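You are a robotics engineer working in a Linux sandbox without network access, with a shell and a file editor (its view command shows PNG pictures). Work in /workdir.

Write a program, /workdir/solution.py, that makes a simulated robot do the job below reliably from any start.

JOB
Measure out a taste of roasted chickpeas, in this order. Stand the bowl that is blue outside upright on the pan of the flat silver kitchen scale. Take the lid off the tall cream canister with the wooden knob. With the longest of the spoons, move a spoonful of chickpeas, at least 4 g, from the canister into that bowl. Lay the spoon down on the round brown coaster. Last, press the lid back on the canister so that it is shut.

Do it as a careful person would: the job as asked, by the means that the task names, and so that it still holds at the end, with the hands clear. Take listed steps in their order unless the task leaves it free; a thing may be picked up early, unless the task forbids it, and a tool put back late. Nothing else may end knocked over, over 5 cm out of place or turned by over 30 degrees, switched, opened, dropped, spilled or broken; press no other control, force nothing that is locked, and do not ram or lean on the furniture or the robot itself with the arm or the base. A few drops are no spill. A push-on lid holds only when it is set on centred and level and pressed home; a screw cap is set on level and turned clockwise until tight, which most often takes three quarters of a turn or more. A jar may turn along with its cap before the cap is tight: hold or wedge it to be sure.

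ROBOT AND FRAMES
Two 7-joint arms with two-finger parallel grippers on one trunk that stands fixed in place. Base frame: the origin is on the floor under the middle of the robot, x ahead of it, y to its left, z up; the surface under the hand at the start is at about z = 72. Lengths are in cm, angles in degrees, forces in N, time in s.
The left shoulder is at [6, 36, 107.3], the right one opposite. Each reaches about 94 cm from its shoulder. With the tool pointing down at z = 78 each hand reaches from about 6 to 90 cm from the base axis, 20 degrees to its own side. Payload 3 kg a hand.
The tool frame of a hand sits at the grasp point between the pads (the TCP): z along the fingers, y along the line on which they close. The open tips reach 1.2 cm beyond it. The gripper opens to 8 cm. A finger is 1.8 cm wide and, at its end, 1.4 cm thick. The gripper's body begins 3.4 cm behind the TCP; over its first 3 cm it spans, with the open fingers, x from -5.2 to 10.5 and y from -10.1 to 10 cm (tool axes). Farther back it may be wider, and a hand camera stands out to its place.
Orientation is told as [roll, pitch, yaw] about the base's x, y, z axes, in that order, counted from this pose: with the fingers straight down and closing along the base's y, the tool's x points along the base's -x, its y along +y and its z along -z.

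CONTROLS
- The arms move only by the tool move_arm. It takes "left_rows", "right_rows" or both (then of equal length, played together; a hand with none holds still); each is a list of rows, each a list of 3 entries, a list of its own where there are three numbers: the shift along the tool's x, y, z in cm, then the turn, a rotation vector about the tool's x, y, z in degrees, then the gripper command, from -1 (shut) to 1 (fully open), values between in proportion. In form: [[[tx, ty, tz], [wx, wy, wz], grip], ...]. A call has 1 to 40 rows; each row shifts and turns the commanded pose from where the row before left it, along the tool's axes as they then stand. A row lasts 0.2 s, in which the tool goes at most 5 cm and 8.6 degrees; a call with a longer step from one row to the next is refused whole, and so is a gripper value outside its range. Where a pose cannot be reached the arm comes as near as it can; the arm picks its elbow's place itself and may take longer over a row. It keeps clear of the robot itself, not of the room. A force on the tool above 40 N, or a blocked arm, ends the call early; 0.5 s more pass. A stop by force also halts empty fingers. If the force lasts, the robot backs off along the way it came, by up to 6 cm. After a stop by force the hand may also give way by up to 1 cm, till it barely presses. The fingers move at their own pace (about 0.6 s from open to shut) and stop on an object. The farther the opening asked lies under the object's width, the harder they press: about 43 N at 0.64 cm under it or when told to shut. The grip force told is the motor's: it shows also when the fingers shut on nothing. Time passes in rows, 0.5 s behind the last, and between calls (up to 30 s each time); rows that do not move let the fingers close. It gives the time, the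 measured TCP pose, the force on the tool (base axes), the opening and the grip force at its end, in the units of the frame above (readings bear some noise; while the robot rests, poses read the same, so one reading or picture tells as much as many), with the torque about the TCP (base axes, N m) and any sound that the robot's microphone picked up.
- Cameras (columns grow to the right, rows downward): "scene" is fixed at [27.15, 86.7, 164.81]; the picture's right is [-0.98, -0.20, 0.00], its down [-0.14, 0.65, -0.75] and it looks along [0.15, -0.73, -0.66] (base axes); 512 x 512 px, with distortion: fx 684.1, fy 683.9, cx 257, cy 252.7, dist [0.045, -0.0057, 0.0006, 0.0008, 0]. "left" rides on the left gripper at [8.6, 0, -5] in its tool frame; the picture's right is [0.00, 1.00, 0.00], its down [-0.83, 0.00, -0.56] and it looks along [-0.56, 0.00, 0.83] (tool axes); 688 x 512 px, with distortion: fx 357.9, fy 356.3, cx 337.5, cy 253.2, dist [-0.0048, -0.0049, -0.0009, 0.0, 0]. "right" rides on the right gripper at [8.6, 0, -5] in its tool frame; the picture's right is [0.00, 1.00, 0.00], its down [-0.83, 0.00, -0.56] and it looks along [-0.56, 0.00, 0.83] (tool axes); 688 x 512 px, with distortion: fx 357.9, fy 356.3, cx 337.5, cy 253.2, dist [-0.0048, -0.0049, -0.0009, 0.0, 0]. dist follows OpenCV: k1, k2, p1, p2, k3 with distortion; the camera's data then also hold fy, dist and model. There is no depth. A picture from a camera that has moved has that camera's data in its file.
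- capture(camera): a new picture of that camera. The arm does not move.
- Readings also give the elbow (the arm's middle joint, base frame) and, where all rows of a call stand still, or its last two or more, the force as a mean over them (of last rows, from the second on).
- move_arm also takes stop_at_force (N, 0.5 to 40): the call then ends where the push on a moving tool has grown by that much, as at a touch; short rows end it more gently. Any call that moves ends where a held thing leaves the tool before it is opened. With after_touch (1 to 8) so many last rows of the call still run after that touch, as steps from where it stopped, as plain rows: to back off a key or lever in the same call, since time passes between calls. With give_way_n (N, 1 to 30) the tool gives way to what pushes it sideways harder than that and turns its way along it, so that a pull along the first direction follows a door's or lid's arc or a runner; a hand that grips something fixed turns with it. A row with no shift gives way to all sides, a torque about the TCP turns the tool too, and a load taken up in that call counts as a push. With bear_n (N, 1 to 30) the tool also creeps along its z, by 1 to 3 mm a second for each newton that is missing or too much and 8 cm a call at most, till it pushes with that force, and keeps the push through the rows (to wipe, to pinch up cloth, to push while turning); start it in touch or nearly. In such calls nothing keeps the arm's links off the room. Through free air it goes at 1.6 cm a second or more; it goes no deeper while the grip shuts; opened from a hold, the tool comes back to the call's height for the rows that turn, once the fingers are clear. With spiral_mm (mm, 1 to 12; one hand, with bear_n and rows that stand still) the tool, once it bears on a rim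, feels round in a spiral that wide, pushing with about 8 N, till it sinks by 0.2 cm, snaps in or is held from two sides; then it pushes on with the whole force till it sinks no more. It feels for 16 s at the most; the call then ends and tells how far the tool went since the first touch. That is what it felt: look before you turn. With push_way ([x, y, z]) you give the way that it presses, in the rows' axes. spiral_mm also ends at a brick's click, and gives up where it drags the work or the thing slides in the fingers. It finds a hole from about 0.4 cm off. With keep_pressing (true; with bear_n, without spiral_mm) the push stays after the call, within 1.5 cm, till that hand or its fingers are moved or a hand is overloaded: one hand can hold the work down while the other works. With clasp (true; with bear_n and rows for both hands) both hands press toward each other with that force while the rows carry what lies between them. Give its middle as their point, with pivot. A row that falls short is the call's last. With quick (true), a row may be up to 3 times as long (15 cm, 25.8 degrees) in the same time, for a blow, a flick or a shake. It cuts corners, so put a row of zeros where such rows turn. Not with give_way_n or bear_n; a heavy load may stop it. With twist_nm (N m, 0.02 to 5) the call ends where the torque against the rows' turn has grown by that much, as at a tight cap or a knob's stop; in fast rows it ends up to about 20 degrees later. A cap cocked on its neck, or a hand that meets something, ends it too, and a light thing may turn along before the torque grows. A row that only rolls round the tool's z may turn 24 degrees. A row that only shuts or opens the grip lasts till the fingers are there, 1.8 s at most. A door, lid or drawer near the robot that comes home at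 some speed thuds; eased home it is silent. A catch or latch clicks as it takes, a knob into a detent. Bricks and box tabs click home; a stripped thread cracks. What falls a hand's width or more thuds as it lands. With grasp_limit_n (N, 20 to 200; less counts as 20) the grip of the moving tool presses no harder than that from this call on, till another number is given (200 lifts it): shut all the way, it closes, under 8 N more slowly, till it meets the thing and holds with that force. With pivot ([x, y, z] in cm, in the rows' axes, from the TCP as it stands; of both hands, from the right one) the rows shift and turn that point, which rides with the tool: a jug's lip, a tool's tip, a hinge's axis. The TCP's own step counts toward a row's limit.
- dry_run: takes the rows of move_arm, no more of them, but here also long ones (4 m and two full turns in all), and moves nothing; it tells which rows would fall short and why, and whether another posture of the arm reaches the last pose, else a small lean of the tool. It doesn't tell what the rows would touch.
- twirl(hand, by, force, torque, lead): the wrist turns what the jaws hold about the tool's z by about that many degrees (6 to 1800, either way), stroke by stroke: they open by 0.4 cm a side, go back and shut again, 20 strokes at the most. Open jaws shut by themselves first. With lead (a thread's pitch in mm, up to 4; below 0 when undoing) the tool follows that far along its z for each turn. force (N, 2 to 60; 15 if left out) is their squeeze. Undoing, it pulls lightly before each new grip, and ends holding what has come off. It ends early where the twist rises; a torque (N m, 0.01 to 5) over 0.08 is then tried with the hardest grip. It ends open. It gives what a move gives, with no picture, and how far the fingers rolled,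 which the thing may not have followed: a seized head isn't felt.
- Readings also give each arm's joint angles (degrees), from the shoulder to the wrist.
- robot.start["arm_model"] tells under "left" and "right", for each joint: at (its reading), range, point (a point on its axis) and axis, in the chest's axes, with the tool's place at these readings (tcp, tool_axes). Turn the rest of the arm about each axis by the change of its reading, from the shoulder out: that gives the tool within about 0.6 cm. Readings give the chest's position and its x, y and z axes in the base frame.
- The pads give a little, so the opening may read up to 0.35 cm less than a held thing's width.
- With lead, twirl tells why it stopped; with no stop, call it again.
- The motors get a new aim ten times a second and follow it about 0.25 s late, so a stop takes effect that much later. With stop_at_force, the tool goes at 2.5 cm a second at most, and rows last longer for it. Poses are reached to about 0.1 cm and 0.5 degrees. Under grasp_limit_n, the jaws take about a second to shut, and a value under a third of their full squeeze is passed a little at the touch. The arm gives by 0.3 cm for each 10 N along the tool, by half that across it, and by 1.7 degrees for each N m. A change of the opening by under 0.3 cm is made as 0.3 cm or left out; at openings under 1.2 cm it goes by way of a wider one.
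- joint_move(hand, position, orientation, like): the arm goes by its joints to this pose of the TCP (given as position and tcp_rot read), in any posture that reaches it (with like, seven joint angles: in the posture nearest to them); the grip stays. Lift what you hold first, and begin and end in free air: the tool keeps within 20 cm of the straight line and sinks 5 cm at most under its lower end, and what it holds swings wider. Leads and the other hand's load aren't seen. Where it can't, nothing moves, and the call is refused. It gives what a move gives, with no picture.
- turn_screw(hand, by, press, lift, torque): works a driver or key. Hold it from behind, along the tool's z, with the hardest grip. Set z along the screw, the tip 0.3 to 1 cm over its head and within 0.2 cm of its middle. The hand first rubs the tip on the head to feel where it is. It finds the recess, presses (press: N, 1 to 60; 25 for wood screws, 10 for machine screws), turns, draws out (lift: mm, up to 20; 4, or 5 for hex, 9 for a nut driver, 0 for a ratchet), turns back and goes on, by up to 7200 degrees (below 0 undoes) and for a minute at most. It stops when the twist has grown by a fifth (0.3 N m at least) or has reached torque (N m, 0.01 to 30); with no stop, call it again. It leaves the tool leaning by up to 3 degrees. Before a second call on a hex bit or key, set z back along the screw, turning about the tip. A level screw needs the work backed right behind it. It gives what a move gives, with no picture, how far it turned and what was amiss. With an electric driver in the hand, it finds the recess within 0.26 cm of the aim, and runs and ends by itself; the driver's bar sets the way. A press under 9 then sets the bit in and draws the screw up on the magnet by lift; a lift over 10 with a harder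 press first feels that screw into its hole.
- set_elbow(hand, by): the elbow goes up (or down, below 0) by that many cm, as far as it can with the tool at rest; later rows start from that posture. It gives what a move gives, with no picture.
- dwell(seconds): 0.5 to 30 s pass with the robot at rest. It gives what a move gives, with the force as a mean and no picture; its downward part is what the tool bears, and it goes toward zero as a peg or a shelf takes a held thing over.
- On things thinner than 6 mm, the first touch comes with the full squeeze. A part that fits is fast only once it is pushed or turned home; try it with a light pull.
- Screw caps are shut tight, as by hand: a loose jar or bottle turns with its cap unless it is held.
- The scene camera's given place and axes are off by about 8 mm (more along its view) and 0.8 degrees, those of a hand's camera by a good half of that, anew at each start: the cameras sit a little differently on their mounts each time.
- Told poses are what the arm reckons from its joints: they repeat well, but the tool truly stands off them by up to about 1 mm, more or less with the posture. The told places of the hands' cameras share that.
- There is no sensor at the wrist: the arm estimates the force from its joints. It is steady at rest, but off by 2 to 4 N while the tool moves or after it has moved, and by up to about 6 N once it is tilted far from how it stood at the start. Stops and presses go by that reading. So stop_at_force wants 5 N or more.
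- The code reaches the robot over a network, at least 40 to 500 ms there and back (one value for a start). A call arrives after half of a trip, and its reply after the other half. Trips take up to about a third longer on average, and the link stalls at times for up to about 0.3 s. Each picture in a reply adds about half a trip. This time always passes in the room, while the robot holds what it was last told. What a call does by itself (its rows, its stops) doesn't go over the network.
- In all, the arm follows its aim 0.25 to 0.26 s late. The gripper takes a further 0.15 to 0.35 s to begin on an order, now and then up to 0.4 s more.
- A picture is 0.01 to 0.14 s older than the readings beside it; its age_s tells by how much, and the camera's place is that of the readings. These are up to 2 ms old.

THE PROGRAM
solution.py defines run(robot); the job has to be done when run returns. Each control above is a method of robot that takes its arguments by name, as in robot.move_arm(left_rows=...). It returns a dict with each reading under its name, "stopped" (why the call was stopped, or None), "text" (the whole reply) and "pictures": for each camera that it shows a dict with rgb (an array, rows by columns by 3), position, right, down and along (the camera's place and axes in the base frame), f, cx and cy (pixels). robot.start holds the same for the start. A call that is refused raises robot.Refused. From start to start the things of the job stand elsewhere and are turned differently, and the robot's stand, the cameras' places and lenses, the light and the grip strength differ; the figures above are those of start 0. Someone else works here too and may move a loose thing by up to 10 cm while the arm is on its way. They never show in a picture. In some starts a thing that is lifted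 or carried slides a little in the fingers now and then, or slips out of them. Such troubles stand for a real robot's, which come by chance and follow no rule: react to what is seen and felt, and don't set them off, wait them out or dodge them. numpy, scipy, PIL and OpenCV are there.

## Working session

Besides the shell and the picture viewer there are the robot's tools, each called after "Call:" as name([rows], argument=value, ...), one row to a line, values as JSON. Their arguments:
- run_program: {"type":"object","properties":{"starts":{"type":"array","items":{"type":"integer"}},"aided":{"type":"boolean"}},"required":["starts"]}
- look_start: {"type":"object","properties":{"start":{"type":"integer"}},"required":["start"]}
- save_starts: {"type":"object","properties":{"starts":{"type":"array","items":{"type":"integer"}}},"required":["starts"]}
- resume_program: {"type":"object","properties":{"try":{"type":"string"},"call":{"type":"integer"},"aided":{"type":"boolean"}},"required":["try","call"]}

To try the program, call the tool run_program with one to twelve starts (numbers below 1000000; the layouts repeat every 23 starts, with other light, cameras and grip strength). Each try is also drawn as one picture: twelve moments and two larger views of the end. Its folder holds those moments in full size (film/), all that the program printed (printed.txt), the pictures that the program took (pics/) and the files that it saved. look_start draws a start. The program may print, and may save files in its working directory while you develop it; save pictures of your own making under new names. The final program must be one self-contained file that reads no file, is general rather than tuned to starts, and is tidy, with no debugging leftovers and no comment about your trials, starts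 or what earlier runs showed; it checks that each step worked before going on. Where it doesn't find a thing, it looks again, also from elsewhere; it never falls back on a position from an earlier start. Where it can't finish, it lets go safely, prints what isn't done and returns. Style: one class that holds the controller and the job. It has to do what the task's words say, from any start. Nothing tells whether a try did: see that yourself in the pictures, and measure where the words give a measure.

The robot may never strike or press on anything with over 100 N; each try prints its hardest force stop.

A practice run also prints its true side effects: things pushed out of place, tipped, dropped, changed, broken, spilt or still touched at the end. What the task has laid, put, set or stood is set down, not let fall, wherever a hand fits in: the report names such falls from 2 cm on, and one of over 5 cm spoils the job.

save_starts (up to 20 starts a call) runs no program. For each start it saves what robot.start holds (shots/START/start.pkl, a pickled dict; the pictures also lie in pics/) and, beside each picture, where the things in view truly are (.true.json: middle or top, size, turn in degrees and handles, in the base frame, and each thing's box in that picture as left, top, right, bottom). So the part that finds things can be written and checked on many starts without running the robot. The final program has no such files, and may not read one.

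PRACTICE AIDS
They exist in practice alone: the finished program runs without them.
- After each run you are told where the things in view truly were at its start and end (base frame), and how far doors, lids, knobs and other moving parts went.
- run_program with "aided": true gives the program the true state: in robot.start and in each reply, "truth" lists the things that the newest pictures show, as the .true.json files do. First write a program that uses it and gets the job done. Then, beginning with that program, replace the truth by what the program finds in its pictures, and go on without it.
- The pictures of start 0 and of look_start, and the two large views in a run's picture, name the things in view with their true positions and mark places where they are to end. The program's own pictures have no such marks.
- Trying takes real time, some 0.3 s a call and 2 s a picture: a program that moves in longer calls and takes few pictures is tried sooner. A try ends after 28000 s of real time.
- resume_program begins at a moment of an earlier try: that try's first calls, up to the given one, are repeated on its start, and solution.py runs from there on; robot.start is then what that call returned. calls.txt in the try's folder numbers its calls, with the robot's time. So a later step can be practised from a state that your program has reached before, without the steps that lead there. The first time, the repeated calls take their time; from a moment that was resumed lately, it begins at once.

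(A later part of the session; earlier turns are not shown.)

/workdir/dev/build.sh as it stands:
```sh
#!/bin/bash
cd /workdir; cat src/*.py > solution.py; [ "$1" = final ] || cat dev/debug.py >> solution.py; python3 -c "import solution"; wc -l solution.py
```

View /workdir/dev/m0.png

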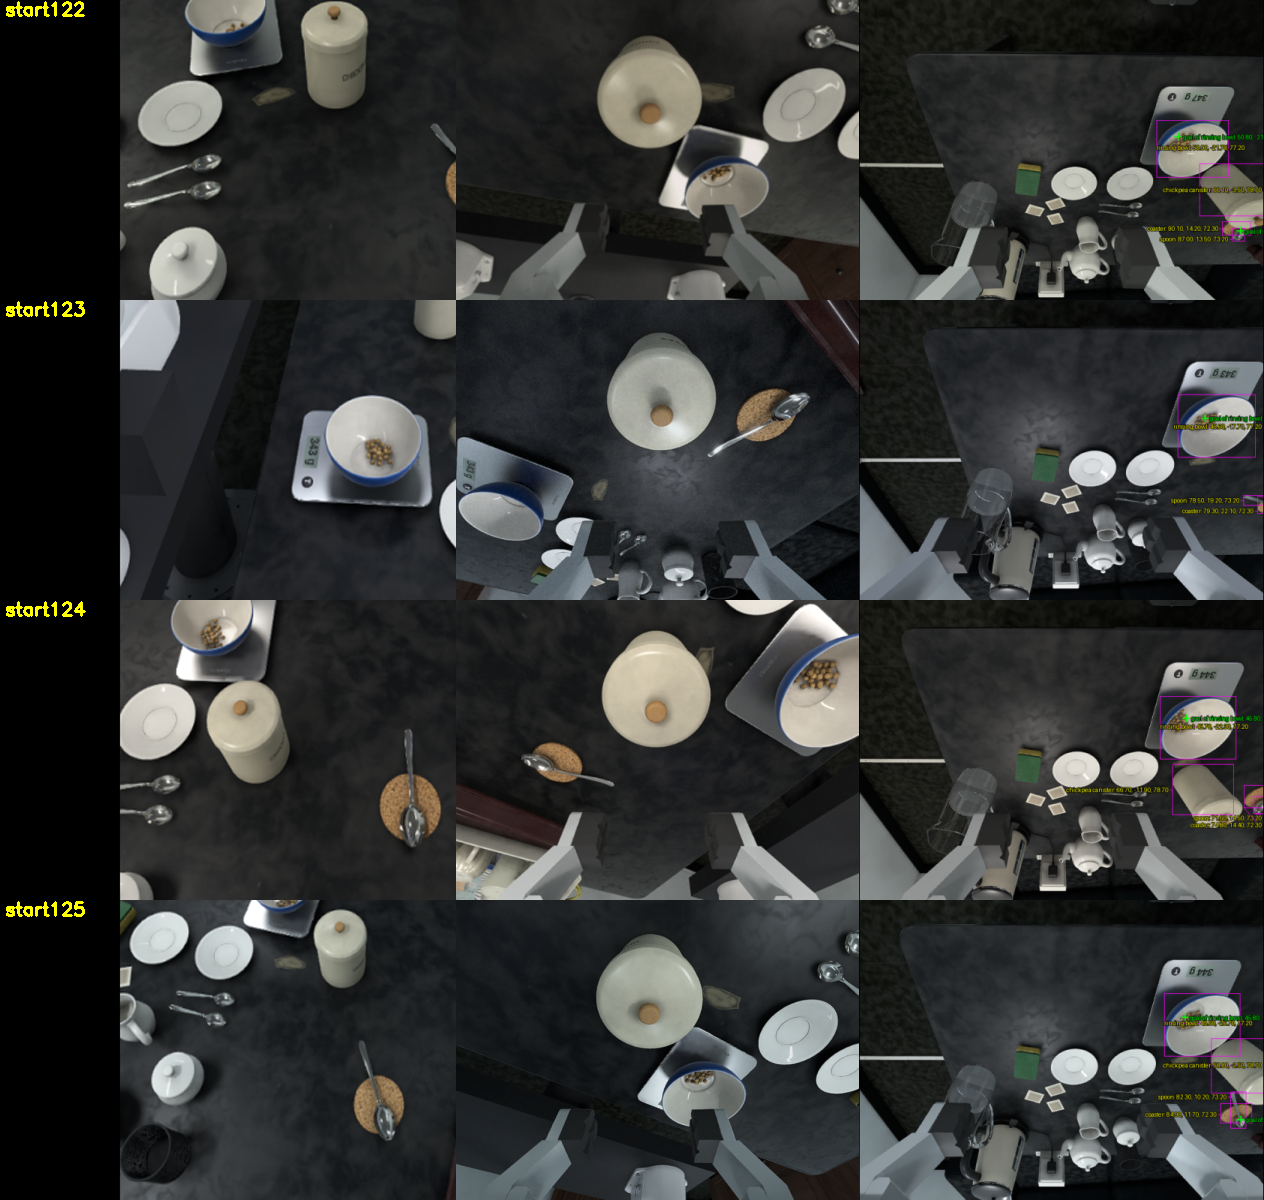

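View /workdir/dev/m1.png

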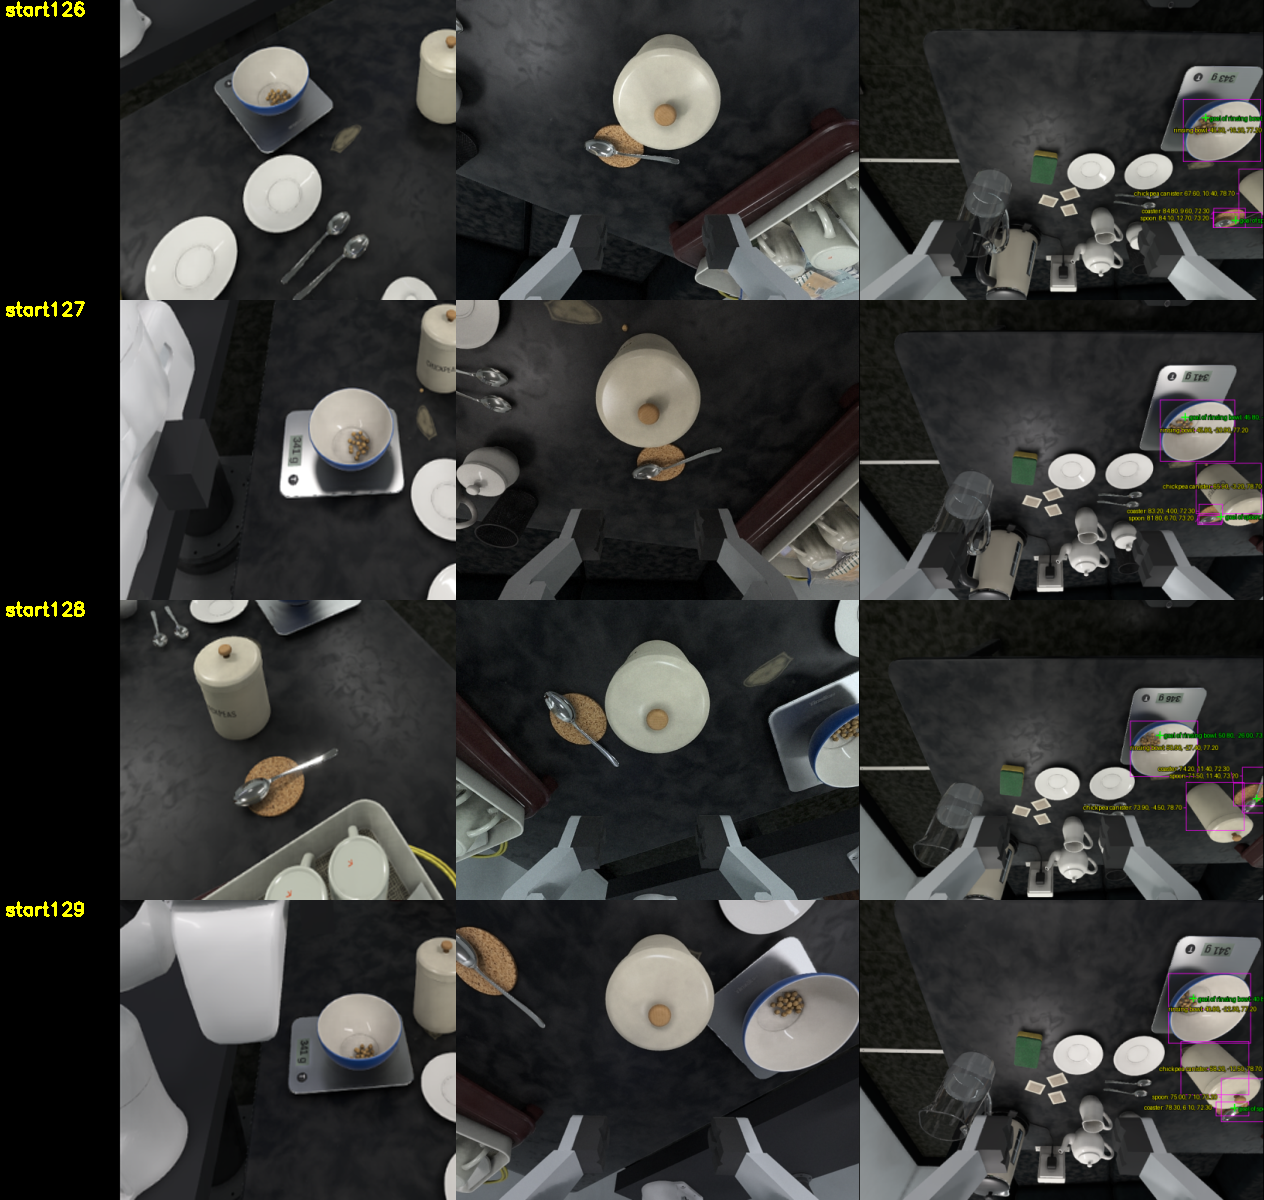

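View /workdir/dev/m2.png

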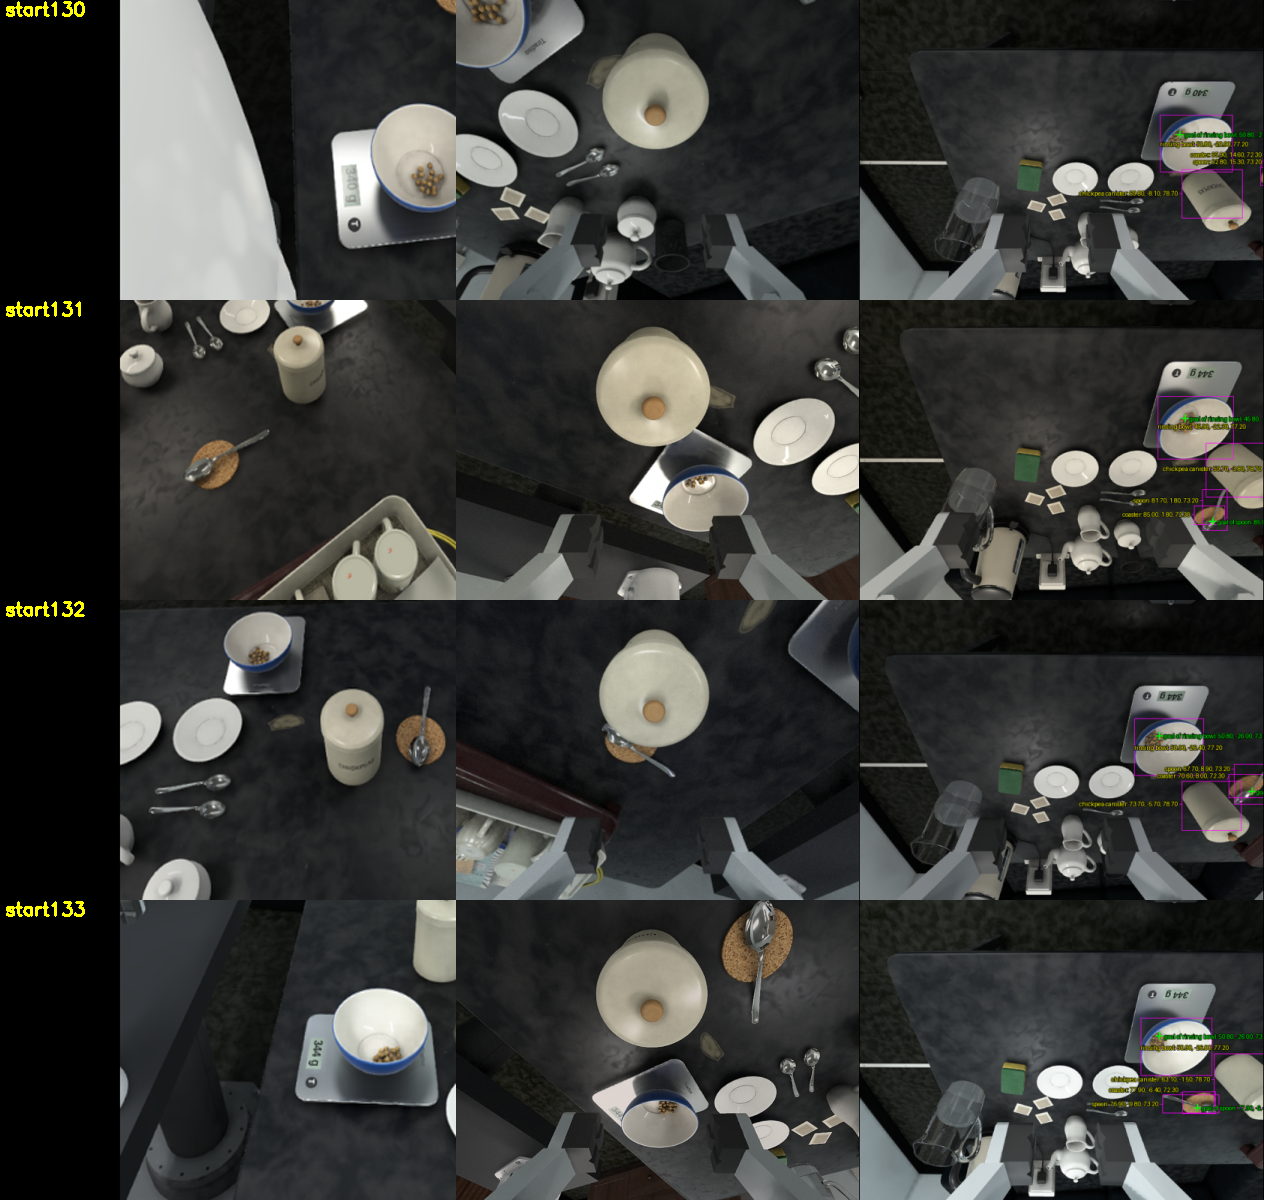

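```bash
cd /workdir && sed -n 95,175p runs/032_start126/calls.txt | cut -c1-170; ls runs/032_start126/pics/*.png | sed 's/.*\///' | tr '\n' ' '
```

```text
95 154.7 s capture
96 155.3 s capture
97 156.3 s move_arm
98 164.5 s move_arm
99 166.1 s move_arm
100 167.3 s move_arm
101 168.7 s move_arm
102 168.8 s dry_run
103 172.5 s move_arm
104 172.7 s capture
105 177.9 s move_arm
106 178.1 s capture
107 181.7 s move_arm
108 183.4 s move_arm
109 186.1 s move_arm
110 186.3 s capture
111 187.3 s move_arm
112 187.5 s capture
113 188.6 s move_arm
114 192.3 s move_arm
115 192.4 s capture
116 196.3 s move_arm
117 197.2 s move_arm
118 198.8 s move_arm
119 199.0 s capture
120 200.9 s move_arm
121 202.6 s move_arm
122 204.5 s move_arm
123 204.7 s capture
124 205.7 s move_arm
125 205.9 s capture
126 207.0 s move_arm
127 210.5 s move_arm
128 210.6 s capture
129 214.6 s move_arm
130 215.5 s move_arm
131 217.2 s move_arm
132 217.3 s capture
133 218.9 s move_arm
134 219.1 s capture
135 219.9 s dry_run
136 228.8 s move_arm
137 228.9 s capture
138 229.5 s capture
139 230.9 s move_arm
140 238.1 s move_arm
141 238.3 s capture
142 242.3 s move_arm
143 244.0 s move_arm
144 246.7 s move_arm
145 246.9 s capture
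146 248.1 s move_arm
147 248.2 s capture
148 249.2 s move_arm
149 252.7 s move_arm
150 252.9 s capture
151 256.8 s move_arm
152 257.7 s move_arm
153 259.4 s move_arm
154 259.5 s capture
155 261.2 s move_arm
156 261.3 s capture
157 262.0 s dry_run
158 269.2 s move_arm
159 269.4 s capture
160 270.1 s capture
161 271.5 s move_arm
162 278.4 s move_arm
163 278.6 s capture
164 282.1 s move_arm
165 283.6 s move_arm
166 286.3 s move_arm
167 286.4 s capture
168 287.6 s move_arm
169 287.8 s capture
170 288.8 s move_arm
171 292.3 s move_arm
172 292.5 s capture
173 296.2 s move_arm
174 297.1 s move_arm
175 298.8 s move_arm
000_left.png 000_right.png 000_scene.png 002_left.png 003_right.png 005_left.png 006_right.png 009_left.png 010_right.png 014_left.png 018_left.png 022_left.png 025_left.png 049_left.png 050_left.png 056_left.png 060_left.png 062_left.png 066_left.png 070_left.png 072_left.png 075_left.png 080_left.png 083_left.png 086_left.png 089_left.png 094_left.png 096_left.png 100_left.png 101_left.png 109_left.png 115_left.png 116_left.png 125_left.png 128_left.png 132_left.png 135_left.png 138_left.png 143_left.png 147_left.png 149_left.png 153_left.png 157_left.png 159_left.png 163_left.png 164_left.png 167_left.png 172_left.png 174_left.png 177_left.png 182_left.png 184_left.png 187_left.png 188_left.png 192_left.png 197_left.png 199_left.png 202_left.png 206_left.png 208_left.png 212_left.png 213_left.png 219_left.png 220_left.png 222_left.png 225_left.png 228_left.png 230_left.png 234_left.png 235_left.png 240_left.png 
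```

View /workdir/runs/032_start126/film.png

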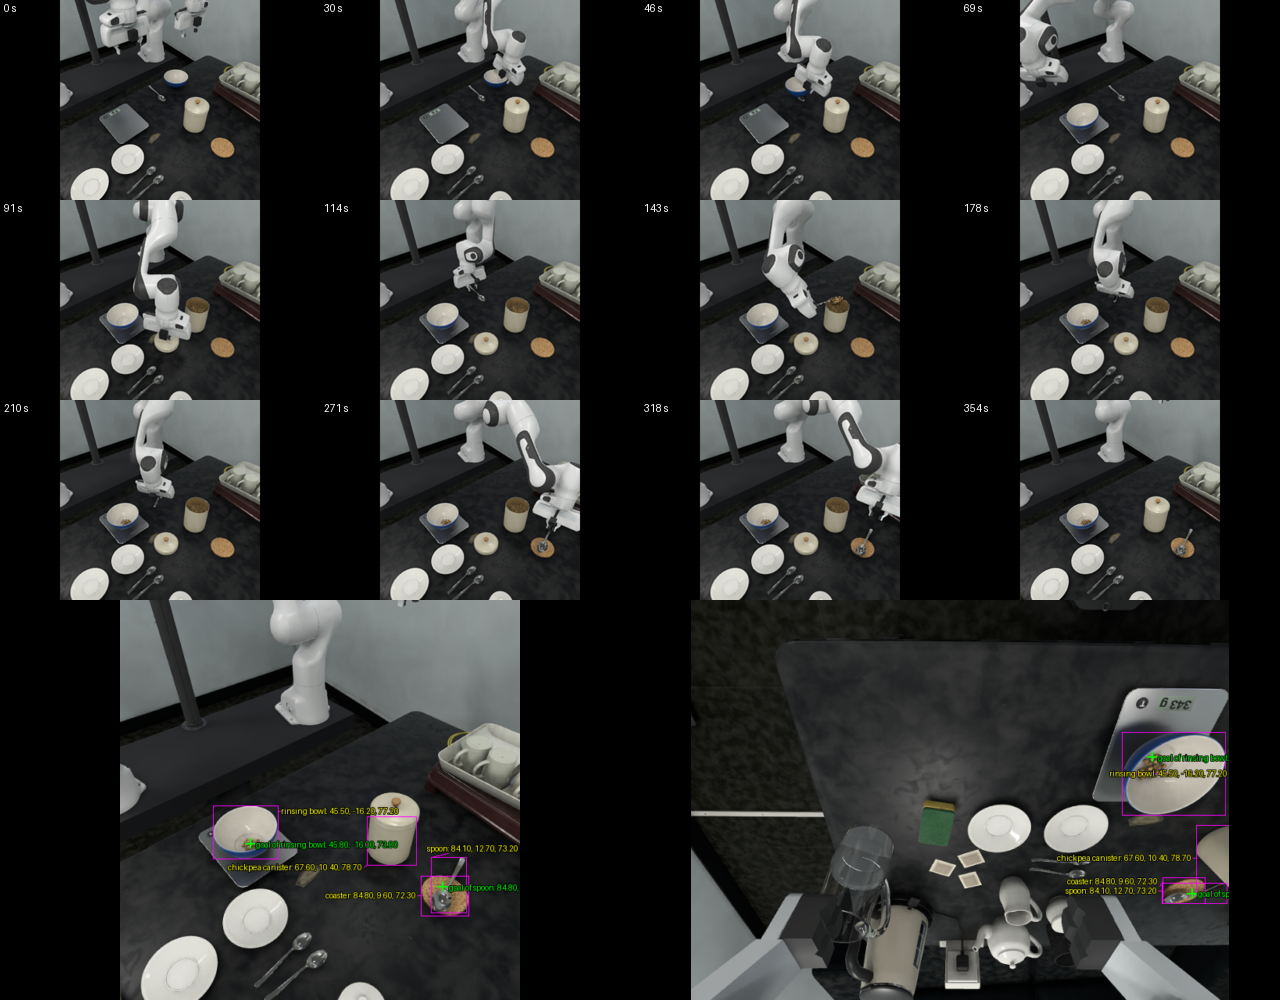

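```bash
cd /workdir && dev/build.sh
```

```text
1503 solution.py
```

Call:
run_program(starts=[126,134,135,136,137,138,139,140,141,142,143,144], aided=true)

```text
start 126: the program ran to its end; ended at 314 s after 179 calls; force stops 0; side effects: none; picture: runs/033_start126/film.png
truly, at the start (base frame, cm): rinsing bowl middle [38.4, 25.9, 75.4], turned -87.0 degrees; kitchen scale pan top [45.8, -16.0, 73.8], turned -90.0 degrees; chickpea canister middle [67.7, 10.1, 78.7], turned -160.0 degrees; spoon middle [36.9, 11.2, 72.9], turned -10.0 degrees; coaster middle [84.8, 9.6, 72.3], turned -64.0 degrees; mug middle [66.4, 43.2, 84.4], turned -114.0 degrees; kitchen scale middle [44.0, -16.0, 72.9], turned -90.0 degrees; lid middle [67.7, 10.1, 86.3], turned -160.0 degrees; kitchen scale tare button middle [35.4, -21.5, 73.9], slid to -0.0 (shut 0.0, open 0.2); mug middle [73.3, 42.5, 84.4], turned -128.0 degrees; paper napkin middle [67.5, 54.9, 81.2], its own corners [[60.7, 61.6, 83.7], [60.4, 48.1, 83.4], [75.4, 48.1, 80.8], [75.4, 61.7, 80.8]], 100% lying open; paper napkin middle [67.5, 55.0, 81.0], its own corners [[60.7, 61.7, 83.5], [60.4, 48.1, 83.2], [75.4, 48.2, 80.7], [75.4, 61.8, 80.7]], 98% lying open; paper napkin middle [67.5, 54.9, 80.9], its own corners [[60.6, 61.6, 83.3], [60.4, 48.1, 83.1], [75.4, 48.1, 80.6], [75.4, 61.7, 80.6]], 100% lying open
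truly, at the end (base frame, cm): rinsing bowl middle [45.6, -16.2, 77.2], turned -60.0 degrees; kitchen scale pan top [45.8, -16.0, 73.8], turned -90.0 degrees; chickpea canister middle [67.6, 10.2, 78.7], turned -160.0 degrees; spoon middle [84.1, 12.5, 73.2], turned -76.0 degrees; coaster middle [84.8, 9.6, 72.3], turned -64.0 degrees
truly, parts that move: kitchen scale tare button slides from 0 (shut) to 2 (open) mm: -0 at the start, -0 to -0 on the way, -0 at the end
Trouble: the left hand has no room.
Trouble: the left hand has no room.
Done, with 11 g of chickpeas in the bowl.
[333.0, 'fill 5.0', 344.0]

start 134: the program ran to its end; ended at 248 s after 156 calls; force stops 0; side effects: none; picture: runs/033_start134/film.png
truly, at the start (base frame, cm): rinsing bowl middle [49.1, 17.9, 75.4], turned -178.0 degrees; kitchen scale pan top [50.8, -21.0, 73.8], turned -90.0 degrees; chickpea canister middle [73.4, 13.4, 78.7], turned 176.0 degrees; spoon middle [50.6, -1.8, 72.9], turned 28.0 degrees; coaster middle [78.6, -0.4, 72.3], turned -3.0 degrees; mug middle [71.4, 38.2, 84.4], turned -114.0 degrees; kitchen scale middle [49.0, -21.0, 72.9], turned -90.0 degrees; mug middle [78.3, 37.5, 84.4], turned -128.0 degrees; lid middle [73.4, 13.4, 86.3], turned 176.0 degrees; kitchen scale tare button middle [40.4, -26.5, 73.9], slid to -0.0 (shut 0.0, open 0.2); paper napkin middle [72.5, 49.9, 81.2], its own corners [[65.7, 56.6, 83.7], [65.4, 43.0, 83.4], [80.4, 43.1, 80.8], [80.4, 56.7, 80.8]], 100% lying open; paper napkin middle [72.5, 49.9, 81.0], its own corners [[65.7, 56.7, 83.5], [65.4, 43.1, 83.2], [80.4, 43.2, 80.7], [80.4, 56.8, 80.7]], 98% lying open; paper napkin middle [72.5, 49.9, 80.9], its own corners [[65.6, 56.6,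 83.3], [65.4, 43.1, 83.1], [80.4, 43.1, 80.6], [80.4, 56.7, 80.6]], 100% lying open; saucer middle [67.5, -30.5, 72.9], turned -90.0 degrees; tea cup middle [87.2, 38.1, 83.6], turned -97.0 degrees; serving tray middle [85.0, 45.0, 82.0], turned -90.0 degrees
truly, at the end (base frame, cm): rinsing bowl middle [50.7, -22.6, 77.2], turned 177.0 degrees; kitchen scale pan top [50.8, -21.0, 73.8], turned -90.0 degrees; chickpea canister middle [73.5, 13.6, 78.7], turned 176.0 degrees; spoon middle [76.1, -1.8, 73.2], turned 29.0 degrees; coaster middle [78.7, -0.4, 72.3], turned -3.0 degrees
truly, parts that move: kitchen scale tare button slides from 0 (shut) to 2 (open) mm: -0 at the start, -0 to -0 on the way, -0 at the end
Trouble: the bowl slipped out of the fingers.
Done, with 13 g of chickpeas in the bowl.
['bowl moved 2@33', 333.0, 'fill 4.5', 346.0]

start 135: the program ran to its end; ended at 331 s after 189 calls; force stops 0; side effects: none; picture: runs/033_start135/film.png
truly, at the start (base frame, cm): rinsing bowl middle [41.5, 16.1, 75.4], turned -58.0 degrees; kitchen scale pan top [50.8, -26.0, 73.8], turned -90.0 degrees; chickpea canister middle [63.0, -10.2, 78.7], turned 171.0 degrees; spoon middle [43.4, -1.0, 72.9], turned -10.0 degrees; coaster middle [79.3, -7.7, 72.3], turned 48.0 degrees; lid middle [63.0, -10.2, 86.3], turned 171.0 degrees; mug middle [71.4, 33.2, 84.4], turned -114.0 degrees; kitchen scale middle [49.0, -26.0, 72.9], turned -90.0 degrees; mug middle [78.3, 32.5, 84.4], turned -128.0 degrees; kitchen scale tare button middle [40.4, -31.5, 73.9], slid to -0.0 (shut 0.0, open 0.2); paper napkin middle [72.5, 44.9, 81.2], its own corners [[65.7, 51.6, 83.7], [65.4, 38.1, 83.4], [80.4, 38.1, 80.8], [80.4, 51.7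, 80.8]], 100% lying open; saucer middle [67.5, -35.5, 72.9], turned -90.0 degrees; paper napkin middle [72.5, 45.0, 81.0], its own corners [[65.7, 51.7, 83.5], [65.4, 38.1, 83.2], [80.4, 38.2, 80.7], [80.4, 51.8, 80.7]], 98% lying open; paper napkin middle [72.5, 44.9, 80.9], its own corners [[65.6, 51.6, 83.3], [65.4, 38.1, 83.1], [80.4, 38.1, 80.6], [80.4, 51.7, 80.6]], 100% lying open; tea cup middle [87.2, 33.1, 83.6], turned -97.0 degrees; serving tray middle [85.0, 40.0, 82.0], turned -90.0 degrees
truly, at the end (base frame, cm): rinsing bowl middle [50.7, -26.0, 77.2], turned -100.0 degrees; kitchen scale pan top [50.8, -26.0, 73.8], turned -90.0 degrees; chickpea canister middle [63.1, -10.3, 78.7], turned 172.0 degrees; spoon middle [79.3, -10.6, 73.2], turned 90.0 degrees; coaster middle [79.3, -7.7, 72.3], turned 48.0 degrees
truly, parts that move: kitchen scale tare button slides from 0 (shut) to 2 (open) mm: -0 at the start, -0 to -0 on the way, -0 at the end
Trouble: the bowl slipped out of the fingers.
Trouble: the spoon slipped out of the fingers.
Done, with 7 g of chickpeas in the bowl.
[333.0, 'fill 5.0', 'spoon moved 3@98', 'leaning', 340.0]

start 136: the program ran to its end; ended at 271 s after 154 calls; force stops 0; side effects: none; picture: runs/033_start136/film.png
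truly, at the start (base frame, cm): rinsing bowl middle [36.9, 11.5, 75.4], turned -2.0 degrees; kitchen scale pan top [45.8, -26.0, 73.8], turned -90.0 degrees; chickpea canister middle [70.2, -7.1, 78.7], turned 125.0 degrees; spoon middle [39.7, -6.6, 72.9], turned -39.0 degrees; coaster middle [57.1, 10.5, 72.3], turned -166.0 degrees; mug middle [66.4, 33.2, 84.4], turned -114.0 degrees; mug middle [73.3, 32.5, 84.4], turned -128.0 degrees; lid middle [70.2, -7.1, 86.3], turned 125.0 degrees; kitchen scale middle [44.0, -26.0, 72.9], turned -90.0 degrees; tea cup middle [82.2, 33.1, 83.6], turned -97.0 degrees; paper napkin middle [67.5, 44.9, 81.2], its own corners [[60.7, 51.6, 83.7], [60.4, 38.1, 83.4], [75.4, 38.1, 80.8], [75.4, 51.7, 80.8]], 100% lying open; paper napkin middle [67.5, 45.0, 81.0], its own corners [[60.7, 51.7, 83.5], [60.4, 38.1, 83.2], [75.4, 38.2, 80.7], [75.4, 51.8, 80.7]], 98% lying open; paper napkin middle [67.5, 44.9, 80.9], its own corners [[60.6, 51.6, 83.3], [60.4, 38.1, 83.1], [75.4, 38.1, 80.6], [75.4, 51.7, 80.6]], 100% lying open; paper napkin middle [67.5, 45.0, 80.8], its own corners [[60.6, 51.7, 83.2], [60.4, 38.1, 82.9], [75.4, 38.2, 80.5], [75.4, 51.8, 80.5]], 97% lying open; saucer middle [62.5, -35.5, 72.9], turned -90.0 degrees; kitchen scale tare button middle [35.4, -31.5, 73.9], slid to -0.0 (shut 0.0, open 0.2)
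truly, at the end (base frame, cm): rinsing bowl middle [45.7, -26.1, 77.2], turned 51.0 degrees; kitchen scale pan top [45.8, -26.0, 73.8], turned -90.0 degrees; chickpea canister middle [70.3, -7.0, 78.7], turned 125.0 degrees; spoon middle [54.5, 12.1, 73.2], turned -30.0 degrees; coaster middle [57.1, 10.5, 72.3], turned -166.0 degrees
truly, parts that move: kitchen scale tare button slides from 0 (shut) to 2 (open) mm: -0 at the start, -0 to -0 on the way, -0 at the end
Trouble: the bowl slipped out of the fingers.
Done, with 12 g of chickpeas in the bowl.
[333.0, 'fill 4.8', nan, 345.0]

start 137: the program ran to its end; ended at 266 s after 169 calls; force stops 0; side effects: none; picture: runs/033_start137/film.png
truly, at the start (base frame, cm): rinsing bowl middle [39.3, 22.5, 75.4], turned 68.0 degrees; kitchen scale pan top [45.8, -21.0, 73.8], turned -90.0 degrees; chickpea canister middle [66.0, -6.0, 78.7], turned -171.0 degrees; spoon middle [44.0, 1.0, 72.9], turned 65.0 degrees; coaster middle [82.7, 3.7, 72.3], turned 1.0 degrees; lid middle [66.0, -6.0, 86.3], turned -171.0 degrees; saucer middle [62.5, -30.5, 72.9], turned -90.0 degrees; mug middle [66.4, 38.2, 84.4], turned -114.0 degrees; teaspoon middle [73.0, -31.0, 72.7], turned 93.0 degrees; teaspoon middle [77.0, -31.0, 72.7], turned 86.0 degrees; mug middle [73.3, 37.5, 84.4], turned -128.0 degrees; kitchen scale middle [44.0, -21.0, 72.9], turned -90.0 degrees; sugar bowl lid middle [90.0, -27.5, 79.6], turned -90.0 degrees; milk jug middle [83.0, -40.0, 77.0], turned 60.0 degrees; saucer middle [62.5, -47.0, 72.9], turned -90.0 degrees; paper napkin middle [67.5, 49.9, 81.2], its own corners [[60.7, 56.6, 83.7], [60.4, 43.0, 83.4], [75.4, 43.1, 80.8], [75.4, 56.7, 80.8]], 100%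 lying open
truly, at the end (base frame, cm): rinsing bowl middle [45.9, -22.4, 77.2], turned -45.0 degrees; kitchen scale pan top [45.8, -21.0, 73.8], turned -90.0 degrees; chickpea canister middle [66.1, -6.3, 78.7], turned -171.0 degrees; spoon middle [81.9, 6.7, 73.2], turned -75.0 degrees; coaster middle [82.7, 3.7, 72.3], turned 1.0 degrees
truly, parts that move: kitchen scale tare button slides from 0 (shut) to 2 (open) mm: -0 at the start, -0 to -0 on the way, -0 at the end
Trouble: the bowl slipped out of the fingers.
Trouble: the bowl slipped out of the fingers.
Done, with 12 g of chickpeas in the bowl.
['bowl moved 8@15', 333.0, 'fill 4.9', 345.0]

start 138: the program ran to its end; ended at 435 s after 220 calls; force stops 0; side effects: none; picture: runs/033_start138/film.png
truly, at the start (base frame, cm): rinsing bowl middle [40.9, 17.2, 75.4], turned 161.0 degrees; kitchen scale pan top [50.8, -26.0, 73.8], turned -90.0 degrees; chickpea canister middle [67.4, -2.2, 78.7], turned 103.0 degrees; spoon middle [41.5, -3.7, 72.9], turned 42.0 degrees; coaster middle [67.8, 11.9, 72.3], turned 109.0 degrees; lid middle [67.4, -2.2, 86.3], turned 103.0 degrees; mug middle [71.4, 33.2, 84.4], turned -114.0 degrees; kitchen scale middle [49.0, -26.0, 72.9], turned -90.0 degrees; mug middle [78.3, 32.5, 84.4], turned -128.0 degrees; kitchen scale tare button middle [40.4, -31.5, 73.9], slid to -0.0 (shut 0.0, open 0.2); paper napkin middle [72.5, 44.9, 81.2], its own corners [[65.7, 51.6, 83.7], [65.4, 38.0, 83.4], [80.4, 38.1, 80.8], [80.4, 51.7, 80.8]], 100% lying open; paper napkin middle [72.5, 44.9, 81.0], its own corners [[65.7, 51.7, 83.5], [65.4, 38.1, 83.2], [80.4, 38.2, 80.7], [80.4, 51.8, 80.7]], 98% lying open; paper napkin middle [72.5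, 44.9, 80.9], its own corners [[65.6, 51.6, 83.3], [65.4, 38.1, 83.1], [80.4, 38.1, 80.6], [80.4, 51.7, 80.6]], 100% lying open; paper napkin middle [72.5, 44.9, 80.8], its own corners [[65.6, 51.7, 83.2], [65.4, 38.1, 82.9], [80.4, 38.2, 80.5], [80.4, 51.8, 80.5]], 97% lying open; saucer middle [67.5, -35.5, 72.9], turned -90.0 degrees; tea cup middle [87.2, 33.1, 83.6], turned -97.0 degrees
truly, at the end (base frame, cm): rinsing bowl middle [50.9, -25.9, 77.2], turned 140.0 degrees; kitchen scale pan top [50.8, -26.0, 73.8], turned -90.0 degrees; chickpea canister middle [67.5, -2.1, 78.7], turned 103.0 degrees; spoon middle [65.1, 12.7, 73.2], turned -15.0 degrees; coaster middle [67.8, 11.9, 72.3], turned 109.0 degrees
truly, parts that move: kitchen scale tare button slides from 0 (shut) to 2 (open) mm: -0 at the start, -0 to -0 on the way, -0 at the end
Trouble: the bowl slipped out of the fingers.
Trouble: the spoon slipped out of the fingers.
Done, with 10 g of chickpeas in the bowl.
[333.0, 'fill 4.5', 'spoon moved 12@116', 'upturned False', 'upturned False', 343.0]

start 139: the program ran to its end; ended at 248 s after 159 calls; force stops 0; side effects: none; picture: runs/033_start139/film.png
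truly, at the start (base frame, cm): rinsing bowl middle [38.5, 17.4, 75.4], turned 91.0 degrees; kitchen scale pan top [50.8, -21.0, 73.8], turned -90.0 degrees; chickpea canister middle [66.4, -3.8, 78.7], turned -56.0 degrees; spoon middle [44.7, 4.8, 72.9], turned -4.0 degrees; coaster middle [77.6, 17.9, 72.3], turned 10.0 degrees; mug middle [71.4, 38.2, 84.4], turned -114.0 degrees; mug middle [78.3, 37.5, 84.4], turned -128.0 degrees; lid middle [66.4, -3.8, 86.3], turned -56.0 degrees; paper napkin middle [72.5, 49.9, 81.2], its own corners [[65.7, 56.6, 83.7], [65.4, 43.0, 83.4], [80.4, 43.1, 80.8], [80.4, 56.7, 80.8]], 100% lying open; paper napkin middle [72.5, 49.9, 81.0], its own corners [[65.7, 56.7, 83.5], [65.4, 43.1, 83.2], [80.4, 43.2, 80.7], [80.4, 56.8, 80.7]], 98% lying open; paper napkin middle [72.5, 49.9, 80.9], its own corners [[65.6, 56.6, 83.3], [65.4, 43.1, 83.1], [80.4, 43.1, 80.6], [80.4, 56.7, 80.6]], 100% lying open; paper napkin middle [72.5, 49.9, 80.8], its own corners [[65.6, 56.7, 83.2], [65.4, 43.1, 82.9], [80.4, 43.2, 80.5], [80.4, 56.8, 80.5]], 97% lying open; saucer middle [67.5, -30.5, 72.9], turned -90.0 degrees; kitchen scale middle [49.0, -21.0, 72.9], turned -90.0 degrees; tea cup middle [87.2, 38.1, 83.6], turned -97.0 degrees; teaspoon middle [78.0, -31.0, 72.7], turned 93.0 degrees
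truly, at the end (base frame, cm): rinsing bowl middle [50.9, -20.8, 77.2], turned 31.0 degrees; kitchen scale pan top [50.8, -21.0, 73.8], turned -90.0 degrees; chickpea canister middle [66.4, -3.7, 78.7], turned -56.0 degrees; spoon middle [75.4, 15.6, 73.2], turned 45.0 degrees; coaster middle [77.6, 17.9, 72.3], turned 10.0 degrees
truly, parts that move: kitchen scale tare button slides from 0 (shut) to 2 (open) mm: -0 at the start, -0 to -0 on the way, -0 at the end
Trouble: the bowl slipped out of the fingers.
Done, with 16 g of chickpeas in the bowl.
['bowl moved 9@17', 333.0, 'fill 4.8', 349.0]

start 140: the program ran to its end; ended at 315 s after 157 calls; force stops 0; side effects: none; picture: runs/033_start140/film.png
truly, at the start (base frame, cm): rinsing bowl middle [52.8, 22.7, 75.4], turned -160.0 degrees; kitchen scale pan top [55.8, -21.0, 73.8], turned -90.0 degrees; chickpea canister middle [69.8, -2.8, 78.7], turned -47.0 degrees; spoon middle [45.6, -0.7, 72.9], turned -122.0 degrees; coaster middle [87.7, 14.8, 72.3], turned 23.0 degrees; mug middle [76.4, 38.2, 84.4], turned -114.0 degrees; lid middle [69.8, -2.8, 86.3], turned -47.0 degrees; mug middle [83.3, 37.5, 84.4], turned -128.0 degrees; kitchen scale middle [54.0, -21.0, 72.9], turned -90.0 degrees; kitchen scale tare button middle [45.4, -26.5, 73.9], slid to -0.0 (shut 0.0, open 0.2); paper napkin middle [77.5, 49.9, 81.2], its own corners [[70.7, 56.6, 83.7], [70.4, 43.0, 83.4], [85.4, 43.1, 80.8], [85.4, 56.7, 80.8]], 100% lying open; saucer middle [72.5, -30.5, 72.9], turned -90.0 degrees; paper napkin middle [77.5, 49.9, 81.0], its own corners [[70.7, 56.7, 83.5], [70.4, 43.1, 83.2], [85.4, 43.2, 80.7], [85.4, 56.8, 80.7]], 98% lying open; paper napkin middle [77.5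, 49.9, 80.9], its own corners [[70.6, 56.6, 83.3], [70.4, 43.1, 83.1], [85.4, 43.1, 80.6], [85.4, 56.7, 80.6]], 100% lying open; paper napkin middle [77.5, 49.9, 80.8], its own corners [[70.6, 56.7, 83.2], [70.4, 43.1, 82.9], [85.4, 43.2, 80.5], [85.4, 56.8, 80.5]], 97% lying open; tea cup middle [92.2, 38.1, 83.6], turned -97.0 degrees
truly, at the end (base frame, cm): rinsing bowl middle [56.0, -21.0, 77.2], turned 125.0 degrees; kitchen scale pan top [55.8, -21.0, 73.8], turned -90.0 degrees; chickpea canister middle [69.8, -2.8, 78.7], turned -47.0 degrees; spoon middle [85.0, 13.9, 73.2], turned 15.0 degrees; coaster middle [87.7, 14.8, 72.3], turned 23.0 degrees
truly, parts that move: kitchen scale tare button slides from 0 (shut) to 2 (open) mm: -0 at the start, -0 to -0 on the way, -0 at the end
Trouble: the spoon slipped out of the fingers.
Done, with 12 g of chickpeas in the bowl.
[333.0, 'fill 4.9', nan, 345.0]

start 141: the program ran to its end; ended at 340 s after 188 calls; force stops 0; side effects: something was spilt; picture: runs/033_start141/film.png
truly, at the start (base frame, cm): rinsing bowl middle [41.6, 25.0, 75.4], turned -88.0 degrees; kitchen scale pan top [50.8, -16.0, 73.8], turned -90.0 degrees; chickpea canister middle [69.9, 0.7, 78.7], turned -59.0 degrees; spoon middle [48.3, 6.2, 72.9], turned -64.0 degrees; coaster middle [90.6, 12.2, 72.3], turned -1.0 degrees; kitchen scale middle [49.0, -16.0, 72.9], turned -90.0 degrees; lid middle [69.9, 0.7, 86.3], turned -59.0 degrees; kitchen scale tare button middle [40.4, -21.5, 73.9], slid to -0.0 (shut 0.0, open 0.2); saucer middle [67.5, -25.5, 72.9], turned -90.0 degrees; mug middle [71.4, 43.2, 84.4], turned -114.0 degrees; teaspoon middle [78.0, -26.0, 72.7], turned 93.0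 degrees; saucer middle [67.5, -42.0, 72.9], turned -90.0 degrees; teaspoon middle [82.0, -26.0, 72.7], turned 86.0 degrees; mug middle [78.3, 42.5, 84.4], turned -128.0 degrees
truly, at the end (base frame, cm): rinsing bowl middle [50.9, -15.9, 77.2], turned -178.0 degrees; kitchen scale pan top [50.8, -16.0, 73.8], turned -90.0 degrees; chickpea canister middle [70.2, 0.6, 78.7], turned -59.0 degrees; spoon middle [87.8, 12.2, 73.2], turned 0.0 degrees; coaster middle [90.6, 12.2, 72.3], turned -1.0 degrees
truly, parts that move: kitchen scale tare button slides from 0 (shut) to 2 (open) mm: -0 at the start, -0 to -0 on the way, -0 at the end
Trouble: the spoon slipped out of the fingers.
Trouble: the lid slipped out of the fingers.
Done, with 11 g of chickpeas in the bowl.
[333.0, 'fill 4.7', 344.0, 'spoon moved 8@121', 'drag', 'spoon moved 6@130', 'lid moved 2@166']

start 142: the program ran to its end; ended at 244 s after 142 calls; force stops 0; side effects: none; picture: runs/033_start142/film.png
truly, at the start (base frame, cm): rinsing bowl middle [51.8, 9.2, 75.4], turned -4.0 degrees; kitchen scale pan top [55.8, -26.0, 73.8], turned -90.0 degrees; chickpea canister middle [78.2, -12.6, 78.7], turned 170.0 degrees; spoon middle [50.6, -9.4, 72.9], turned 22.0 degrees; coaster middle [86.9, 9.1, 72.3], turned 16.0 degrees; kitchen scale tare button middle [45.4, -31.5, 73.9], slid to -0.0 (shut 0.0, open 0.2); kitchen scale middle [54.0, -26.0, 72.9], turned -90.0 degrees; mug middle [76.4, 33.2, 84.4], turned -114.0 degrees; mug middle [83.3, 32.5, 84.4], turned -128.0 degrees; paper napkin middle [77.5, 44.9, 81.2], its own corners [[70.7, 51.6, 83.7], [70.4, 38.0, 83.4], [85.4, 38.1, 80.8], [85.4, 51.7, 80.8]], 100% lying open; paper napkin middle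 [77.5, 44.9, 81.0], its own corners [[70.7, 51.7, 83.5], [70.4, 38.1, 83.2], [85.4, 38.2, 80.7], [85.4, 51.8, 80.7]], 98% lying open; paper napkin middle [77.5, 44.9, 80.9], its own corners [[70.6, 51.6, 83.3], [70.4, 38.1, 83.1], [85.4, 38.1, 80.6], [85.4, 51.7, 80.6]], 100% lying open; paper napkin middle [77.5, 44.9, 80.8], its own corners [[70.6, 51.7, 83.2], [70.4, 38.1, 82.9], [85.4, 38.2, 80.5], [85.4, 51.8, 80.5]], 97% lying open; saucer middle [72.5, -35.5, 72.9], turned -90.0 degrees; lid middle [78.2, -12.6, 86.3], turned 170.0 degrees; tea cup middle [92.2, 33.1, 83.6], turned -97.0 degrees
truly, at the end (base frame, cm): rinsing bowl middle [55.7, -27.5, 77.2], turned -19.0 degrees; kitchen scale pan top [55.8, -26.0, 73.8], turned -90.0 degrees; chickpea canister middle [78.2, -12.3, 78.7], turned 170.0 degrees; spoon middle [83.8, 8.5, 73.2], turned 14.0 degrees; coaster middle [87.0, 9.1, 72.3], turned 16.0 degrees
truly, parts that move: kitchen scale tare button slides from 0 (shut) to 2 (open) mm: -0 at the start, -0 to -0 on the way, -0 at the end
Done, with 25 g of chickpeas in the bowl.
[333.0, 'fill 4.6', nan, 358.0]

start 143: the program ran to its end; ended at 430 s after 209 calls; force stops 0; side effects: none; picture: runs/033_start143/film.png
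truly, at the start (base frame, cm): rinsing bowl middle [39.4, 27.0, 75.4], turned -80.0 degrees; kitchen scale pan top [45.8, -16.0, 73.8], turned -90.0 degrees; chickpea canister middle [67.8, 3.5, 78.7], turned -111.0 degrees; spoon middle [36.8, 6.0, 72.9], turned 38.0 degrees; coaster middle [58.8, 17.7, 72.3], turned -11.0 degrees; lid middle [67.8, 3.5, 86.3], turned -111.0 degrees; mug middle [66.4, 43.2, 84.4], turned -114.0 degrees; saucer middle [62.5, -25.5, 72.9], turned -90.0 degrees; teaspoon middle [73.0, -26.0, 72.7], turned 93.0 degrees; teaspoon middle [77.0, -26.0, 72.7], turned 86.0 degrees; sugar bowl lid middle [90.0, -22.5, 79.6], turned -90.0 degrees; mug middle [73.3, 42.5, 84.4], turned -128.0 degrees; milk jug middle [83.0, -35.0, 77.0], turned 60.0 degrees; paper napkin middle [67.5, 54.9, 81.2], its own corners [[60.7, 61.6, 83.7], [60.4, 48.0, 83.4], [75.4, 48.1, 80.8], [75.4, 61.7, 80.8]], 100% lying open; sugar bowl middle [90.0, -22.5, 75.2], turned -90.0 degrees; paper napkin middle [67.5, 54.9, 81.0], its own corners [[60.7, 61.7, 83.5], [60.4, 48.1, 83.2], [75.4, 48.2, 80.7], [75.4, 61.8, 80.7]], 98% lying open
truly, at the end (base frame, cm): rinsing bowl middle [45.8, -15.8, 77.2], turned -170.0 degrees; kitchen scale pan top [45.8, -16.0, 73.8], turned -90.0 degrees; chickpea canister middle [67.9, 3.4, 78.7], turned -111.0 degrees; spoon middle [56.1, 19.2, 73.2], turned -30.0 degrees; coaster middle [59.2, 17.4, 72.3], turned -12.0 degrees
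truly, parts that move: kitchen scale tare button slides from 0 (shut) to 2 (open) mm: -0 at the start, -0 to -0 on the way, -0 at the end
Trouble: the spoon slipped out of the fingers.
Trouble: the spoon slipped out of the fingers.
Done, with 6 g of chickpeas in the bowl.
[333.0, 'fill 4.9', 'spoon moved 5@107', 'leaning', 'spoon moved 2@134', 'leaning', nan, 339.0]

start 144: the program ran to its end; ended at 271 s after 157 calls; force stops 0; side effects: none; picture: runs/033_start144/film.png
truly, at the start (base frame, cm): rinsing bowl middle [53.6, 16.9, 75.4], turned -80.0 degrees; kitchen scale pan top [55.8, -21.0, 73.8], turned -90.0 degrees; chickpea canister middle [68.6, -2.5, 78.7], turned 26.0 degrees; spoon middle [48.1, -0.9, 72.9], turned 35.0 degrees; coaster middle [88.6, 14.6, 72.3], turned 166.0 degrees; lid middle [68.6, -2.5, 86.3], turned 26.0 degrees; kitchen scale middle [54.0, -21.0, 72.9], turned -90.0 degrees; saucer middle [72.5, -30.5, 72.9], turned -90.0 degrees; kitchen scale tare button middle [45.4, -26.5, 73.9], slid to -0.0 (shut 0.0, open 0.2); mug middle [76.4, 38.2, 84.4], turned -114.0 degrees; teaspoon middle [83.0, -31.0, 72.7], turned 93.0 degrees; saucer middle [72.5, -47.0, 72.9], turned -90.0 degrees; teaspoon middle [87.0, -31.0, 72.7], turned 86.0 degrees; mug middle [83.3, 37.5, 84.4], turned -128.0 degrees; paper napkin middle [77.5, 49.9, 81.2], its own corners [[70.7, 56.6, 83.7], [70.4, 43.0, 83.4], [85.4, 43.1, 80.8], [85.4, 56.7, 80.8]], 100% lying open; paper napkin middle [77.5, 49.9, 81.0], its own corners [[70.7, 56.7, 83.5], [70.4, 43.1, 83.2], [85.4, 43.2, 80.7], [85.4, 56.8, 80.7]], 98% lying open
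truly, at the end (base frame, cm): rinsing bowl middle [55.8, -22.8, 77.2], turned -2.0 degrees; kitchen scale pan top [55.8, -21.0, 73.8], turned -90.0 degrees; chickpea canister middle [68.9, -2.6, 78.7], turned 26.0 degrees; spoon middle [85.8, 13.7, 73.2], turned 15.0 degrees; coaster middle [88.6, 14.6, 72.3], turned 166.0 degrees
truly, parts that move: kitchen scale tare button slides from 0 (shut) to 2 (open) mm: -0 at the start, -0 to -0 on the way, -0 at the end
Done, with 10 g of chickpeas in the bowl.
[333.0, 'fill 4.6', nan, 343.0]
```

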